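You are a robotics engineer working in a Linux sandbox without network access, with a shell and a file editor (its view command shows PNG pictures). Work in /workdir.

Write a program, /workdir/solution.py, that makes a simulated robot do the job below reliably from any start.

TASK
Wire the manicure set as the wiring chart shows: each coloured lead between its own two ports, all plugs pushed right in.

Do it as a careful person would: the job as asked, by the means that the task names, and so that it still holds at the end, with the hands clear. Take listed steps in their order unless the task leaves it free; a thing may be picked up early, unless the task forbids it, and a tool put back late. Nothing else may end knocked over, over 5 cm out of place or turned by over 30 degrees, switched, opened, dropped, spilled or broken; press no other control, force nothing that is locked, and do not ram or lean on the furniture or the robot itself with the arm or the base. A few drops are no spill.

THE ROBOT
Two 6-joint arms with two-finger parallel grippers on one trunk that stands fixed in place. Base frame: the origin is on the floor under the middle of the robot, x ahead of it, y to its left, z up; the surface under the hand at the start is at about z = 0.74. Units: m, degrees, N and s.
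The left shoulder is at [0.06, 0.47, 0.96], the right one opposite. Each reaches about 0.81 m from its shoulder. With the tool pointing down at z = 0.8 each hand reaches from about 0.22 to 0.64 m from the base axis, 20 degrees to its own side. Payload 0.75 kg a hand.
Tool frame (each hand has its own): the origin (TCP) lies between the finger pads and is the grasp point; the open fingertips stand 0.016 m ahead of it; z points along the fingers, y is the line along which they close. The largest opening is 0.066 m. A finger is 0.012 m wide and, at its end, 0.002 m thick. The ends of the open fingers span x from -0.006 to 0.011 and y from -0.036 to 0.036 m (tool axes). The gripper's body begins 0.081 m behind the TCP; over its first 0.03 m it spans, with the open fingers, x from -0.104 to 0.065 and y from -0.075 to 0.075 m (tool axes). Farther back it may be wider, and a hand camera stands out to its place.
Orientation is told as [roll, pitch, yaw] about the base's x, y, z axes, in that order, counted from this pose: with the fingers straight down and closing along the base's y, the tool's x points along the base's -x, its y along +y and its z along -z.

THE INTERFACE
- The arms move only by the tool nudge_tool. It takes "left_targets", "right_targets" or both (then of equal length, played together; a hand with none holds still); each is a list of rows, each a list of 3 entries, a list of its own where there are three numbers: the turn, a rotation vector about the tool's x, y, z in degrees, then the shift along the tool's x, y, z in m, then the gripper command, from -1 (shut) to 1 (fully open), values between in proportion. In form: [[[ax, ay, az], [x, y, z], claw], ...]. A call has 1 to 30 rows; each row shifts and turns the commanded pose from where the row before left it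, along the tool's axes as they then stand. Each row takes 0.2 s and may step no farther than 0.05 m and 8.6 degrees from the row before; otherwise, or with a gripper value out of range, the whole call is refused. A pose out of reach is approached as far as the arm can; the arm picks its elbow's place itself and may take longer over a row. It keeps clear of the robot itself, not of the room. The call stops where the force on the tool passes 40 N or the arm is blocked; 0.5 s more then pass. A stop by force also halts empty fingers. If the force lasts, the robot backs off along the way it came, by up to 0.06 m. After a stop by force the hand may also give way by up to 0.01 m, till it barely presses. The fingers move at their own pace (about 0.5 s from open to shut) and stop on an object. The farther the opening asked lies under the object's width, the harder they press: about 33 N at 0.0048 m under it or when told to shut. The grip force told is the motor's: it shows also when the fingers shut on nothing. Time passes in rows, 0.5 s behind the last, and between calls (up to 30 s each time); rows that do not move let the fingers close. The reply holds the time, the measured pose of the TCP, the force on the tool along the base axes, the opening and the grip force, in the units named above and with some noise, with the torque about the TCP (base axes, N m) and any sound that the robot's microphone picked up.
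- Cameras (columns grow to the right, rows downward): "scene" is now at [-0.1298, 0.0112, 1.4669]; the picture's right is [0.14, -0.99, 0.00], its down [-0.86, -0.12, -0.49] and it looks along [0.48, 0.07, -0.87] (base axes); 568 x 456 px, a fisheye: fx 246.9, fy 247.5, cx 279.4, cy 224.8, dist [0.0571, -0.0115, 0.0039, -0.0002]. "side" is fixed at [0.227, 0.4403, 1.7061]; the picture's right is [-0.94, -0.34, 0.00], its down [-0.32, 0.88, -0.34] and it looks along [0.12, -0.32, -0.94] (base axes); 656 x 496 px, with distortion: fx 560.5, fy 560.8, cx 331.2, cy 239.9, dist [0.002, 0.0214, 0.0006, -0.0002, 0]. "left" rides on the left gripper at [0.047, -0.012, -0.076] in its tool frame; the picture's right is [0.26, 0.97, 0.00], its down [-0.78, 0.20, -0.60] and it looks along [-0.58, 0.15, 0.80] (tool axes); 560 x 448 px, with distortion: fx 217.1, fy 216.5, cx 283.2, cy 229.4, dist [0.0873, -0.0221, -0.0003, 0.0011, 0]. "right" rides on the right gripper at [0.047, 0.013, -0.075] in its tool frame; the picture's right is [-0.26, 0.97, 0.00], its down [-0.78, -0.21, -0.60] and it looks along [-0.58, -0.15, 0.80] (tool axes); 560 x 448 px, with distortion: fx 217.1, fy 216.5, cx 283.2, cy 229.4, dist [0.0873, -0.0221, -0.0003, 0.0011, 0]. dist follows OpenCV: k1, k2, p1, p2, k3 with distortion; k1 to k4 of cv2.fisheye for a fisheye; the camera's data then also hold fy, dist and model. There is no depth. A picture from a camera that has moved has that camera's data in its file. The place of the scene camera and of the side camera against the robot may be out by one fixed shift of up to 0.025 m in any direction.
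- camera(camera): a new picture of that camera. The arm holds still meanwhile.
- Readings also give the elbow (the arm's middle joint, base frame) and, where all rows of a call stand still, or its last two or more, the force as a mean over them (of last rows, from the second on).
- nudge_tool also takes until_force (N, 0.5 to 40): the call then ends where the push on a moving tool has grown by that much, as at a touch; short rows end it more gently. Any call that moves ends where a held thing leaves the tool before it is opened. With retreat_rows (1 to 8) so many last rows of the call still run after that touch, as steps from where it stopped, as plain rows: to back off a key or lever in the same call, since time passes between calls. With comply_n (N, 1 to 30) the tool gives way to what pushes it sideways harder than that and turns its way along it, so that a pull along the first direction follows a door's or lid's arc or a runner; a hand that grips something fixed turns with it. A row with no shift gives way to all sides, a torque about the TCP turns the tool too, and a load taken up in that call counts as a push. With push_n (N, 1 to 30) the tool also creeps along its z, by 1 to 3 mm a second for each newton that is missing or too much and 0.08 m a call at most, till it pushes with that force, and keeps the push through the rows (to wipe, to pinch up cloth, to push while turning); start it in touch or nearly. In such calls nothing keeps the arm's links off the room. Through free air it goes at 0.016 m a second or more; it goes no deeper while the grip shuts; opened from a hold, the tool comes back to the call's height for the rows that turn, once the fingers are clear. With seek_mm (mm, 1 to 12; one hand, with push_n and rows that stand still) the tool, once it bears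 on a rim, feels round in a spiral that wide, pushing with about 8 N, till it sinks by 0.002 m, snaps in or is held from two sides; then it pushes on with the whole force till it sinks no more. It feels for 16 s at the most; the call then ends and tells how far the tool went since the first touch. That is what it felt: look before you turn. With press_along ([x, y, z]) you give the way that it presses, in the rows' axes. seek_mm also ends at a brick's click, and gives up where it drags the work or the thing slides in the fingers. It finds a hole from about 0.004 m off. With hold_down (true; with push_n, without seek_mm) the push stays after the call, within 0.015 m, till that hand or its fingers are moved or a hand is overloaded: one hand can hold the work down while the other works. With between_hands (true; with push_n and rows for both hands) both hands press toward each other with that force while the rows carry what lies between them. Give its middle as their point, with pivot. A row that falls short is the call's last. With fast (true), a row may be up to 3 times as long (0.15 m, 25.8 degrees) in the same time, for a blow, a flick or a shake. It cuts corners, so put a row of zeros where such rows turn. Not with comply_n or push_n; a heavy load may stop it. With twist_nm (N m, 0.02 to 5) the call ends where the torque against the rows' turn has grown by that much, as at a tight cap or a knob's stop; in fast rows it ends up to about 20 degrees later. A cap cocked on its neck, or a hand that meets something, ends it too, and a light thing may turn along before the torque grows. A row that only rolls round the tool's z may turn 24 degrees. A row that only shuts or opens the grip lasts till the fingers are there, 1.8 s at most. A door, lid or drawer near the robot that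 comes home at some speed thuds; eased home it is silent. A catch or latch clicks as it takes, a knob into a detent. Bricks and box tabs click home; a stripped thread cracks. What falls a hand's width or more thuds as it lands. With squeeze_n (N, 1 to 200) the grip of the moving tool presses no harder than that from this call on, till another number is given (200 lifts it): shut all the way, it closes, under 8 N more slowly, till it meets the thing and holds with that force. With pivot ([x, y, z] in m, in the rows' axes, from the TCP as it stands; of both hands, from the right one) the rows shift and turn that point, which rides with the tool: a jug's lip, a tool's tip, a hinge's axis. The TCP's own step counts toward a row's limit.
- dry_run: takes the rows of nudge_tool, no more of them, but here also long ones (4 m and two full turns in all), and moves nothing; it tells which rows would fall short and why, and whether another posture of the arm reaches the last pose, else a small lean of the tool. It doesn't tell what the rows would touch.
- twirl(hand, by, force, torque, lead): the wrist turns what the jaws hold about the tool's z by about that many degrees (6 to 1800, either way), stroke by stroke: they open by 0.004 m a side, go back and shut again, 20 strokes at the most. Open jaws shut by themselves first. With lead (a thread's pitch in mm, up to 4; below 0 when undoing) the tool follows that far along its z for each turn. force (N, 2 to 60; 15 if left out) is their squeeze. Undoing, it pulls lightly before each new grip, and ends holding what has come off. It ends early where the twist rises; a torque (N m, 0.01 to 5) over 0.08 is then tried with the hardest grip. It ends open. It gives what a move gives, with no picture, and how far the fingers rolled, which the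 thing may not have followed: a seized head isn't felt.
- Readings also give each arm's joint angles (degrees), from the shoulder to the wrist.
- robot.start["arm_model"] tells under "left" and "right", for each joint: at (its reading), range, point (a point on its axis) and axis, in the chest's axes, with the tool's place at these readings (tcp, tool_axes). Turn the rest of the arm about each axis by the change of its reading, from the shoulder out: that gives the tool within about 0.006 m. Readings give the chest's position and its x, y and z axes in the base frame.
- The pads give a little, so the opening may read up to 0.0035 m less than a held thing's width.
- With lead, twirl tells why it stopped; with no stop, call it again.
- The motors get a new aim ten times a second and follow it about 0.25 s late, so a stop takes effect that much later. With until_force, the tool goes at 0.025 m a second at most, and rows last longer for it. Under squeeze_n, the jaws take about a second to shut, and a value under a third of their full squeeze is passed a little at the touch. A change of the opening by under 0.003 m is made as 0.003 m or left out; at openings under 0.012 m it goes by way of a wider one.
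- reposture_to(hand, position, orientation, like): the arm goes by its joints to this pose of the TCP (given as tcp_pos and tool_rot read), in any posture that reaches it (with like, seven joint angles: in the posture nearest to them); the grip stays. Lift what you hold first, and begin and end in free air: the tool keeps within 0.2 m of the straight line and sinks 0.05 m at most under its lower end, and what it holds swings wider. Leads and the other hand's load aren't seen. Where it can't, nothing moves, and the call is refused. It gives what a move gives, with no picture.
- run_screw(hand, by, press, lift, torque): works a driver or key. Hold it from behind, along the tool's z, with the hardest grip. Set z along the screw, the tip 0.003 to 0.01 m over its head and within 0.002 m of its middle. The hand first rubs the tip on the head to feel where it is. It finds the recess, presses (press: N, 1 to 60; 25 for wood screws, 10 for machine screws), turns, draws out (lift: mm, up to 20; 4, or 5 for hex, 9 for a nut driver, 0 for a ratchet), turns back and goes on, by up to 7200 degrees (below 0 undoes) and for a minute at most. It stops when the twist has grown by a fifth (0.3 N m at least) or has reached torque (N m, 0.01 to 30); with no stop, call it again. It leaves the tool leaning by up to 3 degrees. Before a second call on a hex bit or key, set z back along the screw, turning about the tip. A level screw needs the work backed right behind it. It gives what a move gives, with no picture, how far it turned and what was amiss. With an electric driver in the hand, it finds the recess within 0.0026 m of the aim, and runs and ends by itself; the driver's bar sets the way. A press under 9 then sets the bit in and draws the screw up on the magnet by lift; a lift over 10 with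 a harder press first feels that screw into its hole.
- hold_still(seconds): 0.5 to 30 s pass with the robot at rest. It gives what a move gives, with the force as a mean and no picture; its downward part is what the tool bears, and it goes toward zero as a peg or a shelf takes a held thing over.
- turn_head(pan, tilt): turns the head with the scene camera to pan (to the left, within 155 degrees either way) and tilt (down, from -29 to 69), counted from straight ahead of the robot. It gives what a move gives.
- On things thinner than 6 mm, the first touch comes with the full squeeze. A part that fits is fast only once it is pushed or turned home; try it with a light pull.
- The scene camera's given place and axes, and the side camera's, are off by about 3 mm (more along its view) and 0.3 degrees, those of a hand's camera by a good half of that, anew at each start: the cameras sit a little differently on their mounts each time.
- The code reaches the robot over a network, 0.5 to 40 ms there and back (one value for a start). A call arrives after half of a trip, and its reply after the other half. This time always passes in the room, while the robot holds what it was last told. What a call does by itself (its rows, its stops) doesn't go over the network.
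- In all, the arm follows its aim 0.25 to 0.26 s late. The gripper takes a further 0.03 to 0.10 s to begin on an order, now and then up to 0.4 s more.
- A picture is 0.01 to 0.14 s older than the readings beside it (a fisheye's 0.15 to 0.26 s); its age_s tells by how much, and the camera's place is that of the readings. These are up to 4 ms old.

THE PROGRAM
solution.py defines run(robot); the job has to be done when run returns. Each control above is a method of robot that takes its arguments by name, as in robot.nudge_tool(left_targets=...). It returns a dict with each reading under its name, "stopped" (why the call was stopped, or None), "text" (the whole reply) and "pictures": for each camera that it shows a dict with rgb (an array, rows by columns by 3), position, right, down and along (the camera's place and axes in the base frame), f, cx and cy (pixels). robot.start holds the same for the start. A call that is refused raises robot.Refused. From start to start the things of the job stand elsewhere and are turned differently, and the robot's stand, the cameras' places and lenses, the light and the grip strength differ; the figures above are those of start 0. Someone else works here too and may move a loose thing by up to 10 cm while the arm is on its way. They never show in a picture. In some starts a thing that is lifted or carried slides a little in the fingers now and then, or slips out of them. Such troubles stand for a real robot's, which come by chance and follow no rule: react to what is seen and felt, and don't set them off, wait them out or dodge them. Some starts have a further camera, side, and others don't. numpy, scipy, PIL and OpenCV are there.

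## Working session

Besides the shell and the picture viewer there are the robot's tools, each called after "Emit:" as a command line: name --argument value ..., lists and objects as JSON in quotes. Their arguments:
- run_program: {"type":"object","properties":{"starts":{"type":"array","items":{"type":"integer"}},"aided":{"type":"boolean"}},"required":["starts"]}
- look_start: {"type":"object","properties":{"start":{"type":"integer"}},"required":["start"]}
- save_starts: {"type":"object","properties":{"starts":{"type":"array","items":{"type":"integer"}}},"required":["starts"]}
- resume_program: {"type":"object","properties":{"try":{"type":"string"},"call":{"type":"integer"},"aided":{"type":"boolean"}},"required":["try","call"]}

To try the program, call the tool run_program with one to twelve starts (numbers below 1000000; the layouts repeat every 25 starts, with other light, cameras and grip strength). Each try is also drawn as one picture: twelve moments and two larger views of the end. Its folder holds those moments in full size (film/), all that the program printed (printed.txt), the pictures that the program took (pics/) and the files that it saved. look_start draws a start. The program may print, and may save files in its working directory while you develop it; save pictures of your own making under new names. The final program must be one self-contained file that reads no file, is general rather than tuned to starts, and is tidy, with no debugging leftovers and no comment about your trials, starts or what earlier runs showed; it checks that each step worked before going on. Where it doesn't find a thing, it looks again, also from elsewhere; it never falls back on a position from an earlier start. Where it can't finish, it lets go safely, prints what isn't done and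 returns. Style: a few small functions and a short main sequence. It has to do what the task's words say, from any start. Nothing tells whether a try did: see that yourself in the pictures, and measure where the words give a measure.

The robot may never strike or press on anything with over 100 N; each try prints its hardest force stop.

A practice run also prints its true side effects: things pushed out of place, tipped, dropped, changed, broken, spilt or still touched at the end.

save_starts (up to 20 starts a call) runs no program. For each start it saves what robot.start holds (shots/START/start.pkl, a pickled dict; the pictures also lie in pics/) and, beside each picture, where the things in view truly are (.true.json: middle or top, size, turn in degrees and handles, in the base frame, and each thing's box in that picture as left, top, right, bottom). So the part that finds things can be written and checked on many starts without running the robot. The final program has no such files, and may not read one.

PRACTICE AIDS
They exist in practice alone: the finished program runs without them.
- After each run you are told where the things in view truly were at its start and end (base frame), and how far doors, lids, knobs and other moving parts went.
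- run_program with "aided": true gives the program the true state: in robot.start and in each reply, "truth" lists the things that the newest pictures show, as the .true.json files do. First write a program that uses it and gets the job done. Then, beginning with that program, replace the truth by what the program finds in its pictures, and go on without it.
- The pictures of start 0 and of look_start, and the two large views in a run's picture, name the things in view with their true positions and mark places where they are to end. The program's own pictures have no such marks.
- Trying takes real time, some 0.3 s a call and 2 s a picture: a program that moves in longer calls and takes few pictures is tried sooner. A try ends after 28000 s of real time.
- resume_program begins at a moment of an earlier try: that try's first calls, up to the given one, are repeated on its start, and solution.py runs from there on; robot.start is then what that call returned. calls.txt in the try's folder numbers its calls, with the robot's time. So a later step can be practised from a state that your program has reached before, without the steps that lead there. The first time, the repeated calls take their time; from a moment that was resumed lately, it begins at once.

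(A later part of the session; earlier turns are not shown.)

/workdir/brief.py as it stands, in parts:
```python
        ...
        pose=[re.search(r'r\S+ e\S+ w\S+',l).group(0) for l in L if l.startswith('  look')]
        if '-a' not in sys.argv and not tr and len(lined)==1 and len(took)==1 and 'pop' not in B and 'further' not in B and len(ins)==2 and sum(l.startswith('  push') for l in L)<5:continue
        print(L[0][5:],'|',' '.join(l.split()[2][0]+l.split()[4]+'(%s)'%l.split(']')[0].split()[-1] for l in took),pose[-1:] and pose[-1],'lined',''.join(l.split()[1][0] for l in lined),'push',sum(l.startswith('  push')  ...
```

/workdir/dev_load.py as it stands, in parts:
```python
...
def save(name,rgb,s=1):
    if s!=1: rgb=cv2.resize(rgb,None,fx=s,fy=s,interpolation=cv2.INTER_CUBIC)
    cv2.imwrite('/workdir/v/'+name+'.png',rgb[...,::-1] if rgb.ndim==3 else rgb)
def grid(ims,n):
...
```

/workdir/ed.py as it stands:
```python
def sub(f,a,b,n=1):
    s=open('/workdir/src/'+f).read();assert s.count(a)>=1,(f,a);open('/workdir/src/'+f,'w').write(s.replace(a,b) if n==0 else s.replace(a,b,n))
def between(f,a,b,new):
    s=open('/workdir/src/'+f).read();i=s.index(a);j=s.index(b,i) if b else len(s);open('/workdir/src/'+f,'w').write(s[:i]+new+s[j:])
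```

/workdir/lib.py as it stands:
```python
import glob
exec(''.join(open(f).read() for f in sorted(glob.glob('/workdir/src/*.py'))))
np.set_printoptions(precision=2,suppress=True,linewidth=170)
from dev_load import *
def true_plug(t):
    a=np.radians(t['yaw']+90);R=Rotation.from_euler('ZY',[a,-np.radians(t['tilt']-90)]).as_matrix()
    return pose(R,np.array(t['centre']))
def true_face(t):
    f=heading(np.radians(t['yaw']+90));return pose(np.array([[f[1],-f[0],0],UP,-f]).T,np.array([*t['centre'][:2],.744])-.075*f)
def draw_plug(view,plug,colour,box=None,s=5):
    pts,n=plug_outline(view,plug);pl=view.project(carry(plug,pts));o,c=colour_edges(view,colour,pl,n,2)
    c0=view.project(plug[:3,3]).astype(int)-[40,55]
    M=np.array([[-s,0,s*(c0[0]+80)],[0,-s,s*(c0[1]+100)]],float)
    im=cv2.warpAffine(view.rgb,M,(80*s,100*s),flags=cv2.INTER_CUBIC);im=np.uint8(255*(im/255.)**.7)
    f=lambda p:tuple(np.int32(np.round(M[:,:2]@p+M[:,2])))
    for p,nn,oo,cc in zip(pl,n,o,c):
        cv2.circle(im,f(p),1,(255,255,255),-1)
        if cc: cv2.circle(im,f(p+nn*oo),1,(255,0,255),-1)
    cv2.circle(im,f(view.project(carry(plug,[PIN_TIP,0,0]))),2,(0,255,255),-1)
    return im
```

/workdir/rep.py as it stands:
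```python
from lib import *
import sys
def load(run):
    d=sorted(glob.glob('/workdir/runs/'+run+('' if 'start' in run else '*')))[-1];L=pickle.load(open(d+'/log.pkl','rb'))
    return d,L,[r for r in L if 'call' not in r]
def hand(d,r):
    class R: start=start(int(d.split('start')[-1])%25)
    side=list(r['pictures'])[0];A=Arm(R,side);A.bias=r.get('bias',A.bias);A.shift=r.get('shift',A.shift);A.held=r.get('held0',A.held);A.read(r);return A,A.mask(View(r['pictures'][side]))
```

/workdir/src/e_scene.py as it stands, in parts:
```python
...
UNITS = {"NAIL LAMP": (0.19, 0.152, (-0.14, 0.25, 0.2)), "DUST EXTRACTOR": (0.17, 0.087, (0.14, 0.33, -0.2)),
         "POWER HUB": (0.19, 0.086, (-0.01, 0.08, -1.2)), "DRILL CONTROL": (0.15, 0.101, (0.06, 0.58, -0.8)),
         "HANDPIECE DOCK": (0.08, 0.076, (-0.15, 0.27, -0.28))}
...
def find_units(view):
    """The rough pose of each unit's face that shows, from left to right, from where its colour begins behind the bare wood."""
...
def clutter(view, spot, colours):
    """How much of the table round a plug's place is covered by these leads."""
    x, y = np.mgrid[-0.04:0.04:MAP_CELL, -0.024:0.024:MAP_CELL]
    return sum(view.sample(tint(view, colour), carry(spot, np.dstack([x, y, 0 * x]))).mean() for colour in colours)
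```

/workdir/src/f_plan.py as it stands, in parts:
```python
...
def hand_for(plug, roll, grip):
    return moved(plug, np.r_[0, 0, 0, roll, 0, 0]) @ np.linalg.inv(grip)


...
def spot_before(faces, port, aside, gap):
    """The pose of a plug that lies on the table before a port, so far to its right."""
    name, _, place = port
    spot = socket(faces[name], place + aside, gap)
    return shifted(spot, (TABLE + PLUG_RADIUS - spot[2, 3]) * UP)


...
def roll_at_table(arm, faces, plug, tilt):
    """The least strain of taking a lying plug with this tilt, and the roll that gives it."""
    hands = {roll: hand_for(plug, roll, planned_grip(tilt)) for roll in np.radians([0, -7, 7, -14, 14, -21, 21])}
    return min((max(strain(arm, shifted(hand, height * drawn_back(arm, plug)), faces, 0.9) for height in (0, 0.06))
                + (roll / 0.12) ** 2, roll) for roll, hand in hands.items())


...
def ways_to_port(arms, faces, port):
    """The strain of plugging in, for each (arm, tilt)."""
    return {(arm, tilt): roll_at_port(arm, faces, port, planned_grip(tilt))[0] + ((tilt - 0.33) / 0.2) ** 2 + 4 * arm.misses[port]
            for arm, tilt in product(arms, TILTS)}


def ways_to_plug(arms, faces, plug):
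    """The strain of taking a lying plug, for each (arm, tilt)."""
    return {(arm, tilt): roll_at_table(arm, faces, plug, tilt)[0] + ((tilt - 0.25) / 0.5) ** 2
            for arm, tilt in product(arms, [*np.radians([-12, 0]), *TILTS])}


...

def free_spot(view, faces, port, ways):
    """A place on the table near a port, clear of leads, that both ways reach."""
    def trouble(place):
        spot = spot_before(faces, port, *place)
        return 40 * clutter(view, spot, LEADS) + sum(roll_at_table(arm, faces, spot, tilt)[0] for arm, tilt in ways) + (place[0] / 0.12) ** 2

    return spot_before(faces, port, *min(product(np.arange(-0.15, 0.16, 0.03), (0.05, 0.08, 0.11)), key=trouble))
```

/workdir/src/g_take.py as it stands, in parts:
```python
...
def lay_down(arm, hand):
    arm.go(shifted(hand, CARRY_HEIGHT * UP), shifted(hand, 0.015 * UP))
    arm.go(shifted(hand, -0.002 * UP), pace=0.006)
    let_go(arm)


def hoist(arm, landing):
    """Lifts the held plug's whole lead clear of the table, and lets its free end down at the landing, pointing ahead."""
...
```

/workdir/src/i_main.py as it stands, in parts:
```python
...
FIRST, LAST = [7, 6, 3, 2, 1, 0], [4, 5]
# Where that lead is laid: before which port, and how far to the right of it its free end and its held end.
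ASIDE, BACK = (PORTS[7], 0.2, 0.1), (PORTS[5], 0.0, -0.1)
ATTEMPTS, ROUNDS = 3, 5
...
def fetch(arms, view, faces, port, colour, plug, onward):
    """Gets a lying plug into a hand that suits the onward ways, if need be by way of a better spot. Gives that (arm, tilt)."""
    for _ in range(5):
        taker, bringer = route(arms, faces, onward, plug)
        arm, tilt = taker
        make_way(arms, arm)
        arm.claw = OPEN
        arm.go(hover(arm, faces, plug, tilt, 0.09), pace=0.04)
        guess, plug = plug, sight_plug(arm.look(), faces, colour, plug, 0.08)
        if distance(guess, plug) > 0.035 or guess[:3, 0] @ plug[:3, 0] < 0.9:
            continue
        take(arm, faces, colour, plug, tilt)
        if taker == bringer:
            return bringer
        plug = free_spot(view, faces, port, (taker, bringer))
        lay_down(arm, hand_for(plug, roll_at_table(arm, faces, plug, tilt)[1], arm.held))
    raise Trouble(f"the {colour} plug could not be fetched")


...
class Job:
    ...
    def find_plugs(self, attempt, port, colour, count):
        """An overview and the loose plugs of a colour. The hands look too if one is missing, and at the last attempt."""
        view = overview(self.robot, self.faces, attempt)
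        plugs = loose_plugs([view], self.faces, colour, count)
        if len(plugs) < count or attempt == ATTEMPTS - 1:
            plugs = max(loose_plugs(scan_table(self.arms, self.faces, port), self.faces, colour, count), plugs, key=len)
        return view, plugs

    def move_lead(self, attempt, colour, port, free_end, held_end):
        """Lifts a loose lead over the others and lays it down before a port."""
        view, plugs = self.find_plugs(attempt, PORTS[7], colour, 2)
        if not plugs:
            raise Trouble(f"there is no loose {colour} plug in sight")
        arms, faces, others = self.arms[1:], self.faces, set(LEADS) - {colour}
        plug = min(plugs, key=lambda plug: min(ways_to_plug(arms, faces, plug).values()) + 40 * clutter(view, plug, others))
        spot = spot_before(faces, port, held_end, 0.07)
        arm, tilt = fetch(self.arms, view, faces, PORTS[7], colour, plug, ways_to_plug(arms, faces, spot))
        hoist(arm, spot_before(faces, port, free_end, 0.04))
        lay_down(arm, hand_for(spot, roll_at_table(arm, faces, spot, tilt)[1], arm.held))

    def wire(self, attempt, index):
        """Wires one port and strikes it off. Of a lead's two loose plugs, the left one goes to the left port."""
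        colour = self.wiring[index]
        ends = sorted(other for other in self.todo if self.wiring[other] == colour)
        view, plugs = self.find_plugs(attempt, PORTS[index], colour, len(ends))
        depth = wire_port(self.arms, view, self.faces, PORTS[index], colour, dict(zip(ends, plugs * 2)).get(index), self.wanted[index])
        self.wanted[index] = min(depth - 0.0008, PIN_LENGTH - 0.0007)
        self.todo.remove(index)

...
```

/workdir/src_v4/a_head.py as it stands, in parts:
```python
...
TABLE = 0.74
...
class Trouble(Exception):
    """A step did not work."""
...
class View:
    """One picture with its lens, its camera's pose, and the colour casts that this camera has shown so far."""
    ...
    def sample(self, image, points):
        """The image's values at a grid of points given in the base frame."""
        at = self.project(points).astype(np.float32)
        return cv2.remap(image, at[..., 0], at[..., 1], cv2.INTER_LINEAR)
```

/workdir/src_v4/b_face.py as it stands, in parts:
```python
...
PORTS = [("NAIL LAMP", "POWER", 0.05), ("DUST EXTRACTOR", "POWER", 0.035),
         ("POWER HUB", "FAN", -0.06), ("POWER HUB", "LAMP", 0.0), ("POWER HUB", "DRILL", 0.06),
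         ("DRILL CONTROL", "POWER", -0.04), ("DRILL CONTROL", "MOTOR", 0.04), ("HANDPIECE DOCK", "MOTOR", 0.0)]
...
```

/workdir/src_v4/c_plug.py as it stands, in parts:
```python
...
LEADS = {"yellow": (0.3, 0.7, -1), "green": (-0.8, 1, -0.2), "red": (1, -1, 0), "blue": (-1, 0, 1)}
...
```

View /workdir/v/g1.png

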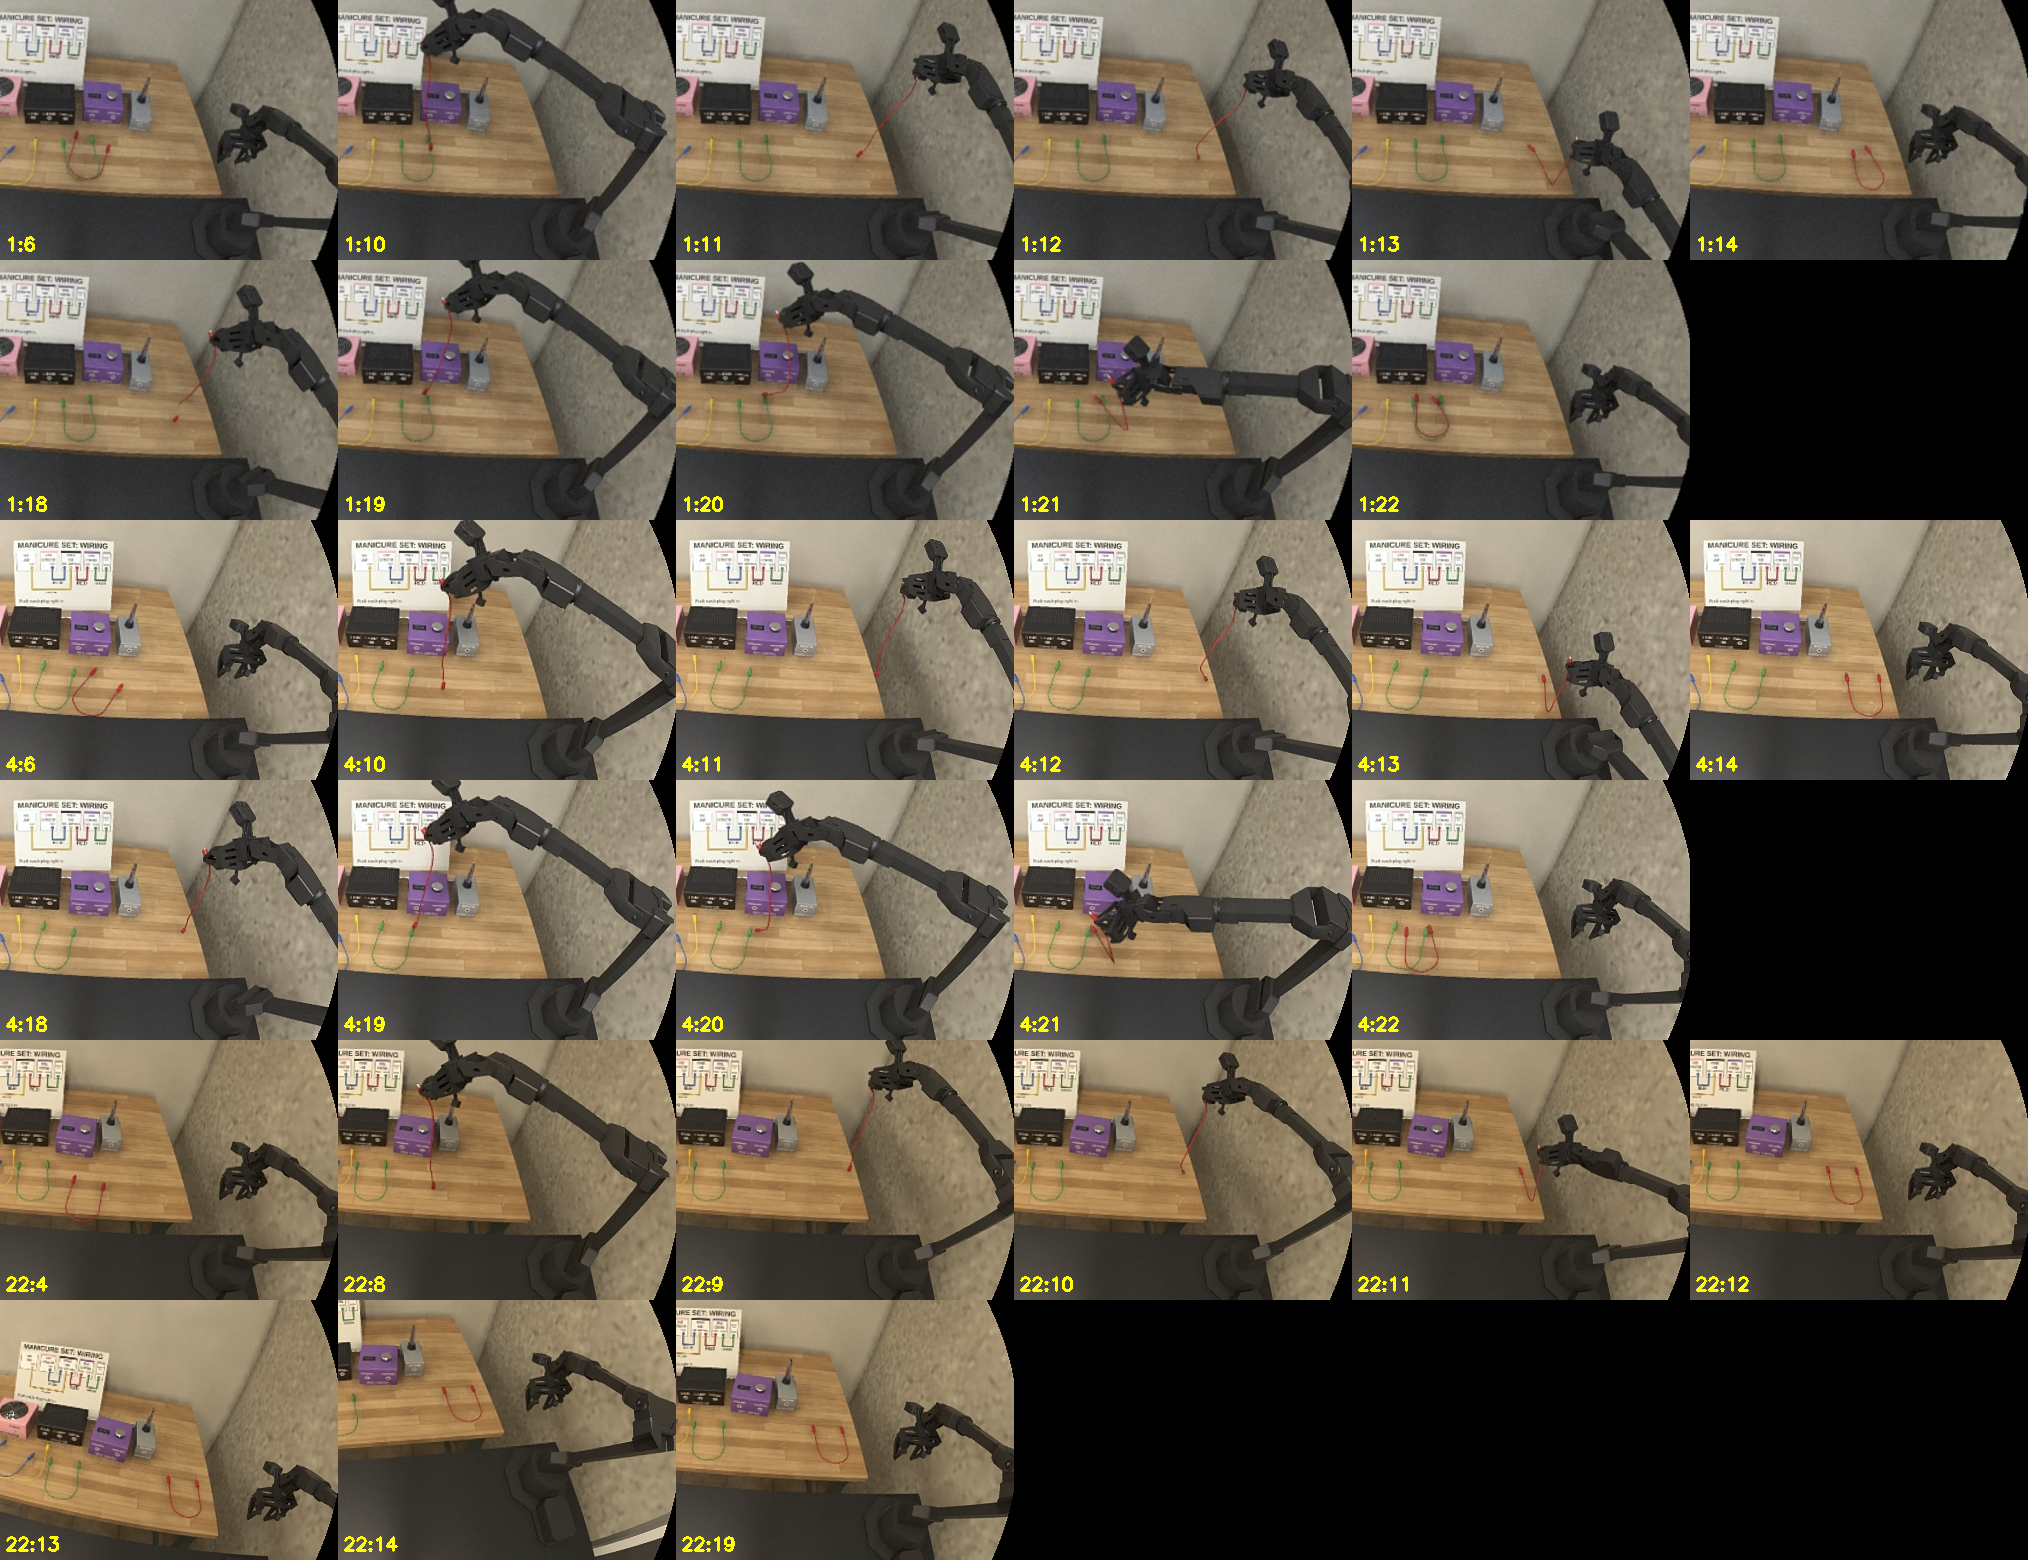

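```bash
cd /workdir && python3 - <<'E'
from ed import *
between('f_plan.py','def free_spot',None,'''def free_spot(view, faces, port, ways, aside, leeway):
    """A place on the table about so far to the right of a port, clear of leads, that all these ways reach."""
    def trouble(choice):
        spot = spot_before(faces, port, aside + choice[0] * leeway, choice[1])
        reach = sum(roll_at_table(arm, faces, spot, tilt)[0] for arm, tilt in ways)
        return reach + 40 * clutter(view, spot, LEADS) + choice[0] ** 2 + (choice[1] / 0.12) ** 2

    share, gap = min(product(np.linspace(-1.25, 1.25, 11), (0.05, 0.08, 0.11, 0.14)), key=trouble)
    return spot_before(faces, port, aside + share * leeway, gap)
''')
sub('i_main.py','''# Where that lead is laid: before which port, and how far to the right of it its free end and its held end.
ASIDE, BACK = (PORTS[7], 0.2, 0.1), (PORTS[5], 0.0, -0.1)''','''# Where that lead is laid: before which port, and how far to the right of it its right end.
ASIDE, BACK = (PORTS[7], 0.21), (PORTS[5], 0.02)''')
sub('i_main.py','plug = free_spot(view, faces, port, (taker, bringer))','plug = free_spot(view, faces, port, (taker, bringer), 0, 0.12)')
between('i_main.py','    def move_lead','    def wire(','''    def move_lead(self, attempt, colour, port, aside):
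        """Lifts a loose lead over the others with the right hand, and lays it down before a port."""
        view, plugs = self.find_plugs(attempt, PORTS[7], colour, 2)
        if not plugs:
            raise Trouble(f"there is no loose {colour} plug in sight")
        right, faces, others = self.arms[1:], self.faces, set(LEADS) - {colour}
        plug = min(plugs, key=lambda plug: min(ways_to_plug(right, faces, plug).values()) + 40 * clutter(view, plug, others))
        arm, tilt = fetch(self.arms, view, faces, port, colour, plug, ways_to_port(right, faces, port))
        spot = free_spot(view, faces, port, [(arm, tilt)], aside - 0.115, 0.03)
        hoist(arm, spot_before(faces, port, aside, 0.04))
        lay_down(arm, hand_for(spot, roll_at_table(arm, faces, spot, tilt)[1], arm.held))

''')
E
sh mk.sh
```

```text
(no output)
```

Emit:
run_program --starts '[22,18,19,21,7,17]' --aided true

```text
start 22: the program ran to its end; ended at 555 s after 499 calls; force stops 13, the hardest at 40 N; side effects: none; picture: runs/024_start22/film.png
truly, at the start (base frame, m): yellow lead middle [0.39, 0.36, 0.742]; yellow plug middle [0.502, 0.541, 0.747], turned -84.0 degrees; yellow plug middle [0.535, 0.203, 0.747], turned -84.0 degrees; blue lead middle [0.408, 0.348, 0.743]; blue plug middle [0.516, 0.386, 0.747], turned -108.0 degrees; blue plug middle [0.472, 0.253, 0.747], turned -108.0 degrees; green lead middle [0.375, 0.109, 0.743]; green plug middle [0.468, 0.173, 0.747], turned -84.0 degrees; green plug middle [0.479, 0.064, 0.747], turned -84.0 degrees; red lead middle [0.312, -0.071, 0.743]; red plug middle [0.42, -0.038, 0.747], turned -102.0 degrees; red plug middle [0.397, -0.145, 0.747], turned -102.0 degrees; dust extractor middle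 [0.639, 0.378, 0.784], turned -94.0 degrees; drill control middle [0.619, -0.042, 0.79], turned -97.0 degrees; nail lamp middle [0.635, 0.596, 0.816], turned -88.0 degrees; power hub middle [0.655, 0.165, 0.783], turned -90.0 degrees
truly, at the end (base frame, m): yellow lead middle [0.442, 0.346, 0.753]; yellow plug middle [0.563, 0.54, 0.78], turned -87.0 degrees; yellow plug middle [0.567, 0.165, 0.78], turned -90.0 degrees; blue lead middle [0.477, 0.286, 0.764]; blue plug middle [0.566, 0.344, 0.781], turned -93.0 degrees; blue plug middle [0.567, 0.225, 0.78], turned -90.0 degrees; green lead middle [0.462, -0.125, 0.759]; green plug middle [0.549, -0.076, 0.78], turned -100.0 degrees; green plug middle [0.567, -0.18, 0.78], turned -90.0 degrees; red lead middle [0.468, 0.061, 0.759]; red plug middle [0.567, 0.105, 0.78], turned -92.0 degrees; red plug middle [0.562, 0.001, 0.78], turned -96.0 degrees; nail lamp middle [0.648, 0.597, 0.816], turned -85.0 degrees; dust extractor middle [0.656, 0.378, 0.784], turned -90.0 degrees
All plugs are in.
cpu 103 tries 10

start 18: the program ran to its end; ended at 863 s after 716 calls; force stops 21, the hardest at 55 N; side effects: none; picture: runs/024_start18/film.png
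truly, at the start (base frame, m): yellow lead middle [0.28, 0.212, 0.743]; yellow plug middle [0.417, 0.375, 0.747], turned -93.0 degrees; yellow plug middle [0.4, 0.036, 0.747], turned -93.0 degrees; blue lead middle [0.301, 0.132, 0.743]; blue plug middle [0.344, 0.238, 0.747], turned -60.0 degrees; blue plug middle [0.414, 0.117, 0.747], turned -59.0 degrees; green lead middle [0.28, -0.006, 0.743]; green plug middle [0.348, 0.088, 0.747], turned -60.0 degrees; green plug middle [0.39, -0.01, 0.747], turned -66.0 degrees; red lead middle [0.325, -0.178, 0.743]; red plug middle [0.437, -0.194, 0.747], turned -127.0 degrees; red plug middle [0.37, -0.281, 0.747], turned -127.0 degrees; drill control middle [0.555, -0.185, 0.79], turned -90.0 degrees; power hub middle [0.529, 0.019, 0.783], turned -90.0 degrees; dust extractor middle [0.552, 0.219, 0.784], turned -93.0 degrees; handpiece dock middle [0.537, -0.356, 0.848], turned -103.0 degrees
truly, at the end (base frame, m): yellow lead middle [0.356, 0.203, 0.752]; yellow plug middle [0.463, 0.39, 0.78], turned -85.0 degrees; yellow plug middle [0.466, 0.007, 0.78], turned -93.0 degrees; blue lead middle [0.378, 0.118, 0.758]; blue plug middle [0.467, 0.181, 0.78], turned -92.0 degrees; blue plug middle [0.466, 0.066, 0.78], turned -88.0 degrees; green lead middle [0.366, -0.267, 0.759]; green plug middle [0.466, -0.225, 0.78], turned -90.0 degrees; green plug middle [0.458, -0.337, 0.78], turned -104.0 degrees; red lead middle [0.37, -0.095, 0.768]; red plug middle [0.467, -0.145, 0.78], turned 90.0 degrees; red plug middle [0.467, -0.054, 0.78], turned 91.0 degrees; nail lamp middle [0.548, 0.448, 0.816], turned -85.0 degrees; handpiece dock middle [0.545, -0.357, 0.848], turned -103.0 degrees; dust extractor middle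 [0.556, 0.216, 0.784], turned -90.0 degrees
Trouble: the lead could not be lifted over
Trouble: the fingers did not close on the green plug
Trouble: the fingers did not close on the green plug
Trouble: the fingers did not close on the green plug
Trouble: the fingers did not close on the blue plug
Trouble: the fingers did not close on the green plug
All plugs are in.
cpu 156 tries 17

start 19: the program ran to its end; ended at 506 s after 486 calls; force stops 10, the hardest at 55 N; side effects: none; picture: runs/024_start19/film.png
truly, at the start (base frame, m): yellow lead middle [0.241, 0.102, 0.72]; yellow plug middle [0.375, 0.258, 0.747], turned -94.0 degrees; yellow plug middle [0.351, -0.078, 0.747], turned -97.0 degrees; blue lead middle [0.316, 0.182, 0.743]; blue plug middle [0.425, 0.218, 0.747], turned -110.0 degrees; blue plug middle [0.378, 0.086, 0.747], turned -110.0 degrees; green lead middle [0.32, -0.115, 0.743]; green plug middle [0.389, -0.026, 0.747], turned -68.0 degrees; green plug middle [0.433, -0.127, 0.747], turned -67.0 degrees; red lead middle [0.285, -0.242, 0.743]; red plug middle [0.389, -0.196, 0.747], turned -95.0 degrees; red plug middle [0.379, -0.305, 0.747], turned -95.0 degrees; drill control middle [0.591, -0.189, 0.79], turned -93.0 degrees; power hub middle [0.593, 0.023, 0.783], turned -89.0 degrees; handpiece dock middle [0.561, -0.337, 0.848], turned -93.0 degrees; dust extractor middle [0.585, 0.234, 0.784], turned -87.0 degrees
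truly, at the end (base frame, m): yellow lead middle [0.388, 0.203, 0.754]; yellow plug middle [0.515, 0.021, 0.78], turned -90.0 degrees; blue lead middle [0.418, 0.129, 0.762]; blue plug middle [0.501, 0.191, 0.78], turned -87.0 degrees; blue plug middle [0.515, 0.08, 0.78], turned -89.0 degrees; green lead middle [0.417, -0.281, 0.759]; green plug middle [0.511, -0.225, 0.779], turned -94.0 degrees; green plug middle [0.516, -0.341, 0.78], turned -91.0 degrees; red lead middle [0.418, -0.091, 0.76]; red plug middle [0.515, -0.039, 0.78], turned -89.0 degrees; red plug middle [0.515, -0.145, 0.78], turned -92.0 degrees; nail lamp middle [0.596, 0.449, 0.816], turned -83.0 degrees; handpiece dock middle [0.605, -0.342, 0.848], turned -91.0 degrees; dust extractor middle [0.588, 0.232, 0.784], turned -86.0 degrees
All plugs are in.
cpu 96 tries 10

start 21: the program ran to its end; ended at 624 s after 543 calls; force stops 19, the hardest at 50 N; side effects: none; picture: runs/024_start21/film.png
truly, at the start (base frame, m): yellow lead middle [0.315, 0.147, 0.743]; yellow plug middle [0.423, 0.303, 0.747], turned -84.0 degrees; yellow plug middle [0.458, -0.035, 0.747], turned -84.0 degrees; blue lead middle [0.34, 0.276, 0.743]; blue plug middle [0.433, 0.341, 0.747], turned -93.0 degrees; blue plug middle [0.426, 0.202, 0.747], turned -93.0 degrees; green lead middle [0.29, 0.025, 0.743]; green plug middle [0.395, 0.069, 0.747], turned -96.0 degrees; green plug middle [0.383, -0.04, 0.747], turned -96.0 degrees; red lead middle [0.254, -0.178, 0.742]; red plug middle [0.345, -0.111, 0.747], turned -82.0 degrees; red plug middle [0.359, -0.219, 0.747], turned -82.0 degrees; dust extractor middle [0.605, 0.275, 0.784], turned -90.0 degrees; drill control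 middle [0.583, -0.136, 0.79], turned -85.0 degrees; power hub middle [0.592, 0.07, 0.783], turned -82.0 degrees; nail lamp middle [0.596, 0.481, 0.816], turned -90.0 degrees
truly, at the end (base frame, m): yellow lead middle [0.414, 0.235, 0.756]; yellow plug middle [0.515, 0.425, 0.78], turned -86.0 degrees; yellow plug middle [0.505, 0.056, 0.78], turned -78.0 degrees; blue lead middle [0.417, 0.176, 0.762]; blue plug middle [0.516, 0.239, 0.779], turned -90.0 degrees; blue plug middle [0.496, 0.116, 0.78], turned -82.0 degrees; green lead middle [0.428, -0.184, 0.765]; green plug middle [0.516, -0.169, 0.78], turned -93.0 degrees; green plug middle [0.505, -0.281, 0.78], turned -104.0 degrees; red lead middle [0.42, -0.062, 0.761]; red plug middle [0.513, -0.003, 0.78], turned -81.0 degrees; red plug middle [0.517, -0.09, 0.78], turned -90.0 degrees; nail lamp middle [0.602, 0.48, 0.816], turned -88.0 degrees; handpiece dock middle [0.592, -0.302, 0.848], turned -104.0 degrees; dust extractor middle [0.606, 0.275, 0.784], turned -90.0 degrees
Trouble: the fingers did not close on the yellow plug
Trouble: there is no yellow plug under the hand
Trouble: there is no yellow plug under the hand
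All plugs are in.
cpu 112 tries 13

start 7: the program ran to its end; ended at 564 s after 551 calls; force stops 18, the hardest at 40 N; side effects: none; picture: runs/024_start7/film.png
truly, at the start (base frame, m): yellow lead middle [0.33, 0.311, 0.742]; yellow plug middle [0.431, 0.499, 0.747], turned -81.0 degrees; yellow plug middle [0.483, 0.163, 0.747], turned -81.0 degrees; blue lead middle [0.38, 0.339, 0.743]; blue plug middle [0.491, 0.367, 0.747], turned -113.0 degrees; blue plug middle [0.435, 0.239, 0.747], turned -113.0 degrees; green lead middle [0.405, 0.055, 0.743]; green plug middle [0.508, 0.102, 0.747], turned -94.0 degrees; green plug middle [0.5, -0.008, 0.747], turned -94.0 degrees; red lead middle [0.397, -0.132, 0.743]; red plug middle [0.503, -0.09, 0.747], turned -97.0 degrees; red plug middle [0.489, -0.199, 0.747], turned -97.0 degrees; dust extractor middle [0.639, 0.37, 0.784], turned -93.0 degrees; nail lamp middle [0.614, 0.583, 0.816], turned -92.0 degrees; drill control middle [0.632, -0.036, 0.79], turned -85.0 degrees; power hub middle [0.634, 0.157, 0.783], turned -91.0 degrees
truly, at the end (base frame, m): yellow lead middle [0.438, 0.331, 0.753]; yellow plug middle [0.562, 0.522, 0.78], turned -83.0 degrees; yellow plug middle [0.559, 0.148, 0.78], turned -86.0 degrees; blue lead middle [0.471, 0.271, 0.764]; blue plug middle [0.566, 0.335, 0.781], turned -92.0 degrees; blue plug middle [0.554, 0.208, 0.78], turned -85.0 degrees; green lead middle [0.47, -0.134, 0.76]; green plug middle [0.566, -0.076, 0.78], turned -92.0 degrees; green plug middle [0.566, -0.196, 0.78], turned -91.0 degrees; red lead middle [0.468, 0.042, 0.758]; red plug middle [0.564, 0.089, 0.78], turned -88.0 degrees; red plug middle [0.566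, 0.002, 0.78], turned -86.0 degrees; nail lamp middle [0.645, 0.583, 0.816], turned -83.0 degrees; dust extractor middle [0.655, 0.37, 0.784], turned -89.0 degrees
All plugs are in.
cpu 110 tries 10

start 17: the program ran to its end; ended at 544 s after 515 calls; force stops 14, the hardest at 48 N; side effects: none; picture: runs/024_start17/film.png
truly, at the start (base frame, m): yellow lead middle [0.308, 0.329, 0.739]; yellow plug middle [0.478, 0.458, 0.747], turned -106.0 degrees; yellow plug middle [0.386, 0.131, 0.747], turned -106.0 degrees; blue lead middle [0.325, 0.239, 0.743]; blue plug middle [0.405, 0.32, 0.747], turned -82.0 degrees; blue plug middle [0.424, 0.182, 0.747], turned -82.0 degrees; green lead middle [0.4, -0.059, 0.743]; green plug middle [0.445, 0.045, 0.747], turned -53.0 degrees; green plug middle [0.512, -0.042, 0.747], turned -53.0 degrees; red lead middle [0.306, -0.125, 0.742]; red plug middle [0.41, -0.08, 0.747], turned -95.0 degrees; red plug middle [0.399, -0.189, 0.747], turned -95.0 degrees; drill control middle [0.655, -0.085, 0.79], turned -90.0 degrees; handpiece dock middle [0.63, -0.237, 0.848], turned -96.0 degrees; power hub middle [0.648, 0.124, 0.783], turned -86.0 degrees
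truly, at the end (base frame, m): yellow lead middle [0.44, 0.303, 0.754]; yellow plug middle [0.565, 0.487, 0.78], turned -87.0 degrees; yellow plug middle [0.566, 0.125, 0.78], turned -91.0 degrees; blue lead middle [0.476, 0.234, 0.76]; blue plug middle [0.566, 0.289, 0.779], turned -90.0 degrees; blue plug middle [0.565, 0.184, 0.78], turned -88.0 degrees; green lead middle [0.469, -0.177, 0.76]; green plug middle [0.567, -0.125, 0.78], turned -90.0 degrees; green plug middle [0.565, -0.238, 0.78], turned -95.0 degrees; red lead middle [0.469, 0.008, 0.766]; red plug middle [0.566, -0.046, 0.78], turned 94.0 degrees; red plug middle [0.566, 0.065, 0.78], turned 90.0 degrees; nail lamp middle [0.651, 0.541, 0.816], turned -87.0 degrees; dust extractor middle [0.656, 0.325, 0.784], turned -90.0 degrees
Trouble: the fingers did not close on the yellow plug
All plugs are in.
cpu 105 tries 11
```

```bash
cd /workdir && sed -i "s/and len(lined)==1 and len(took)==1/and len(lined)==(L[0][5]!='M') and len(took)==1/; s/and len(ins)==2 and/and (len(ins)==2 or L[0][5]=='M') and/" brief.py && python3 brief.py 024 | cut -c1-200 | sed 's/  */ /g'; cat > top4.py <<'E'
from rep import *
ims=[]
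for run in sys.argv[1:]:
    d,L,P=load(run);S=[(k,r) for k,r in enumerate(P) if 'scene' in r['pictures']]
    y0=find_units(View(S[0][1]['pictures']['scene']))['POWER HUB'][1,3]
    for k,r in S[1:]:
        v=View(r['pictures']['scene']);x,y=np.mgrid[0.6:0.18:-0.0025,y0+.5:y0-.7:-0.0025]
        im=v.sample(v.rgb,np.dstack([x,y,0*x+TABLE+.005])).copy();cv2.putText(im,run[9:]+':%d'%k,(5,160),0,.6,(255,255,0),2);ims.append(im)
save('g1',grid(ims,4))
E
python3 top4.py 024_start18 024_start21
```

```text
== 024_start17

0 yellow call 281 pic 87 | [] lined push 0 stops 1 None Trouble: the fingers did not close on the yellow plug pic 89
0 yellow call 298 pic 91 | l12(-5.2) r-0 e96 w32 lined TT push 6 stops 5 snap None 9.6
4 red call 394 pic 117 | l24(-2.3) r-20 e65 w31 lined FT push 2 stops 1 snap None 9.7
5 red call 449 pic 135 | r24(-0.4) r20 e61 w35 lined T push 3 stops 1 snap None 9.8 9.8 10.2 9.2 9.6 9.9 9.7 10.3 9.6
== 024_start18

M HANDP call 24 pic 10 | r18(-4.3) [] lined push 0 stops 3 Trouble: the lead could not be lifted over pic 13
6 green call 120 pic 33 | [] lined push 0 stops 1 crowded None Trouble: the fingers did not close on the green plug pic 35
6 green call 140 pic 37 | [] lined push 0 stops 0 scan crowded None Trouble: the fingers did not close on the green plug pic 39
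6 green call 172 pic 45 | [] lined push 0 stops 1 crowded None Trouble: the fingers did not close on the green plug pic 47
2 blue call 249 pic 67 | [] lined push 0 stops 0 crowded None Trouble: the fingers did not close on the blue plug pic 69
2 blue call 267 pic 71 | r24(-3.5) r30 e61 w26 lined T push 6 stops 2 further snap None 8.6 8.2
6 green call 460 pic 125 | [] lined push 0 stops 1 crowded None Trouble: the fingers did not close on the green plug pic 127
4 red call 524 pic 143 | r18(-5.3) r20 e83 w29 lined FT push 2 stops 2 snap None 9.5
5 red call 580 pic 161 | r18(-4.7) r0 e91 w39 lined T push 2 stops 2 scan crowded snap None 10.4 10.5 10.1 9.1 7.0 9.6 10.2 10.4 9.3
3 yellow call 661 pic 188 | r-20 e68 w40 lined push 5 stops 2 further 7.0 9.7 10.4 10.0 8.9 9.8 9.2 10.4 9.8 9.4
== 024_start19

1 blue call 245 pic 74 | l18(2.9) r-0 e91 w39 lined TT push 3 stops 0 snap None 10.7
5 red call 415 pic 125 | r18(-2.9) r0 e79 w45 lined T push 3 stops 2 crowded snap None 10.3 10.4 10.8 9.2 9.7 9.4 10.2 10.0 9.7
== 024_start21

3 yellow call 149 pic 44 | [] lined push 0 stops 4 None Trouble: the fingers did not close on the yellow plug pic 47
3 yellow call 169 pic 49 | [] lined push 0 stops 0 scan None Trouble: there is no yellow plug under the hand pic 50
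3 yellow call 189 pic 56 | [] lined push 0 stops 0 None Trouble: there is no yellow plug under the hand pic 57
5 red call 446 pic 133 | r18(-1.9) r20 e80 w31 lined TT push 7 stops 7 snap None 10.2 9.9 9.6 9.8 9.6 9.7 10.7 9.9 9.7
== 024_start22

7 green call 48 pic 14 | l12(1.9) r18(-1.6) r10 e76 w39 lined T push 2 stops 1 snap None 10.0
5 red call 406 pic 121 | r18(-0.7) r30 e54 w31 lined T push 6 stops 4 further snap None 8.7 9.6 9.9 10.6 9.2 9.6 9.4 9.3 10.7 9.9
== 024_start7

0 yellow call 272 pic 86 | l12(1.3) r-0 e94 w35 lined TT push 6 stops 3 snap None 9.9
4 red call 364 pic 112 | l18(1.4) r-20 e68 w33 lined TT push 7 stops 2 snap None 9.7
5 red call 440 pic 135 | r24(0.9) r30 e44 w38 lined TT push 10 stops 10 crowded snap None 9.2 10.1 10.6 9.6 9.6 9.6 9.3 10.0 9.6
```

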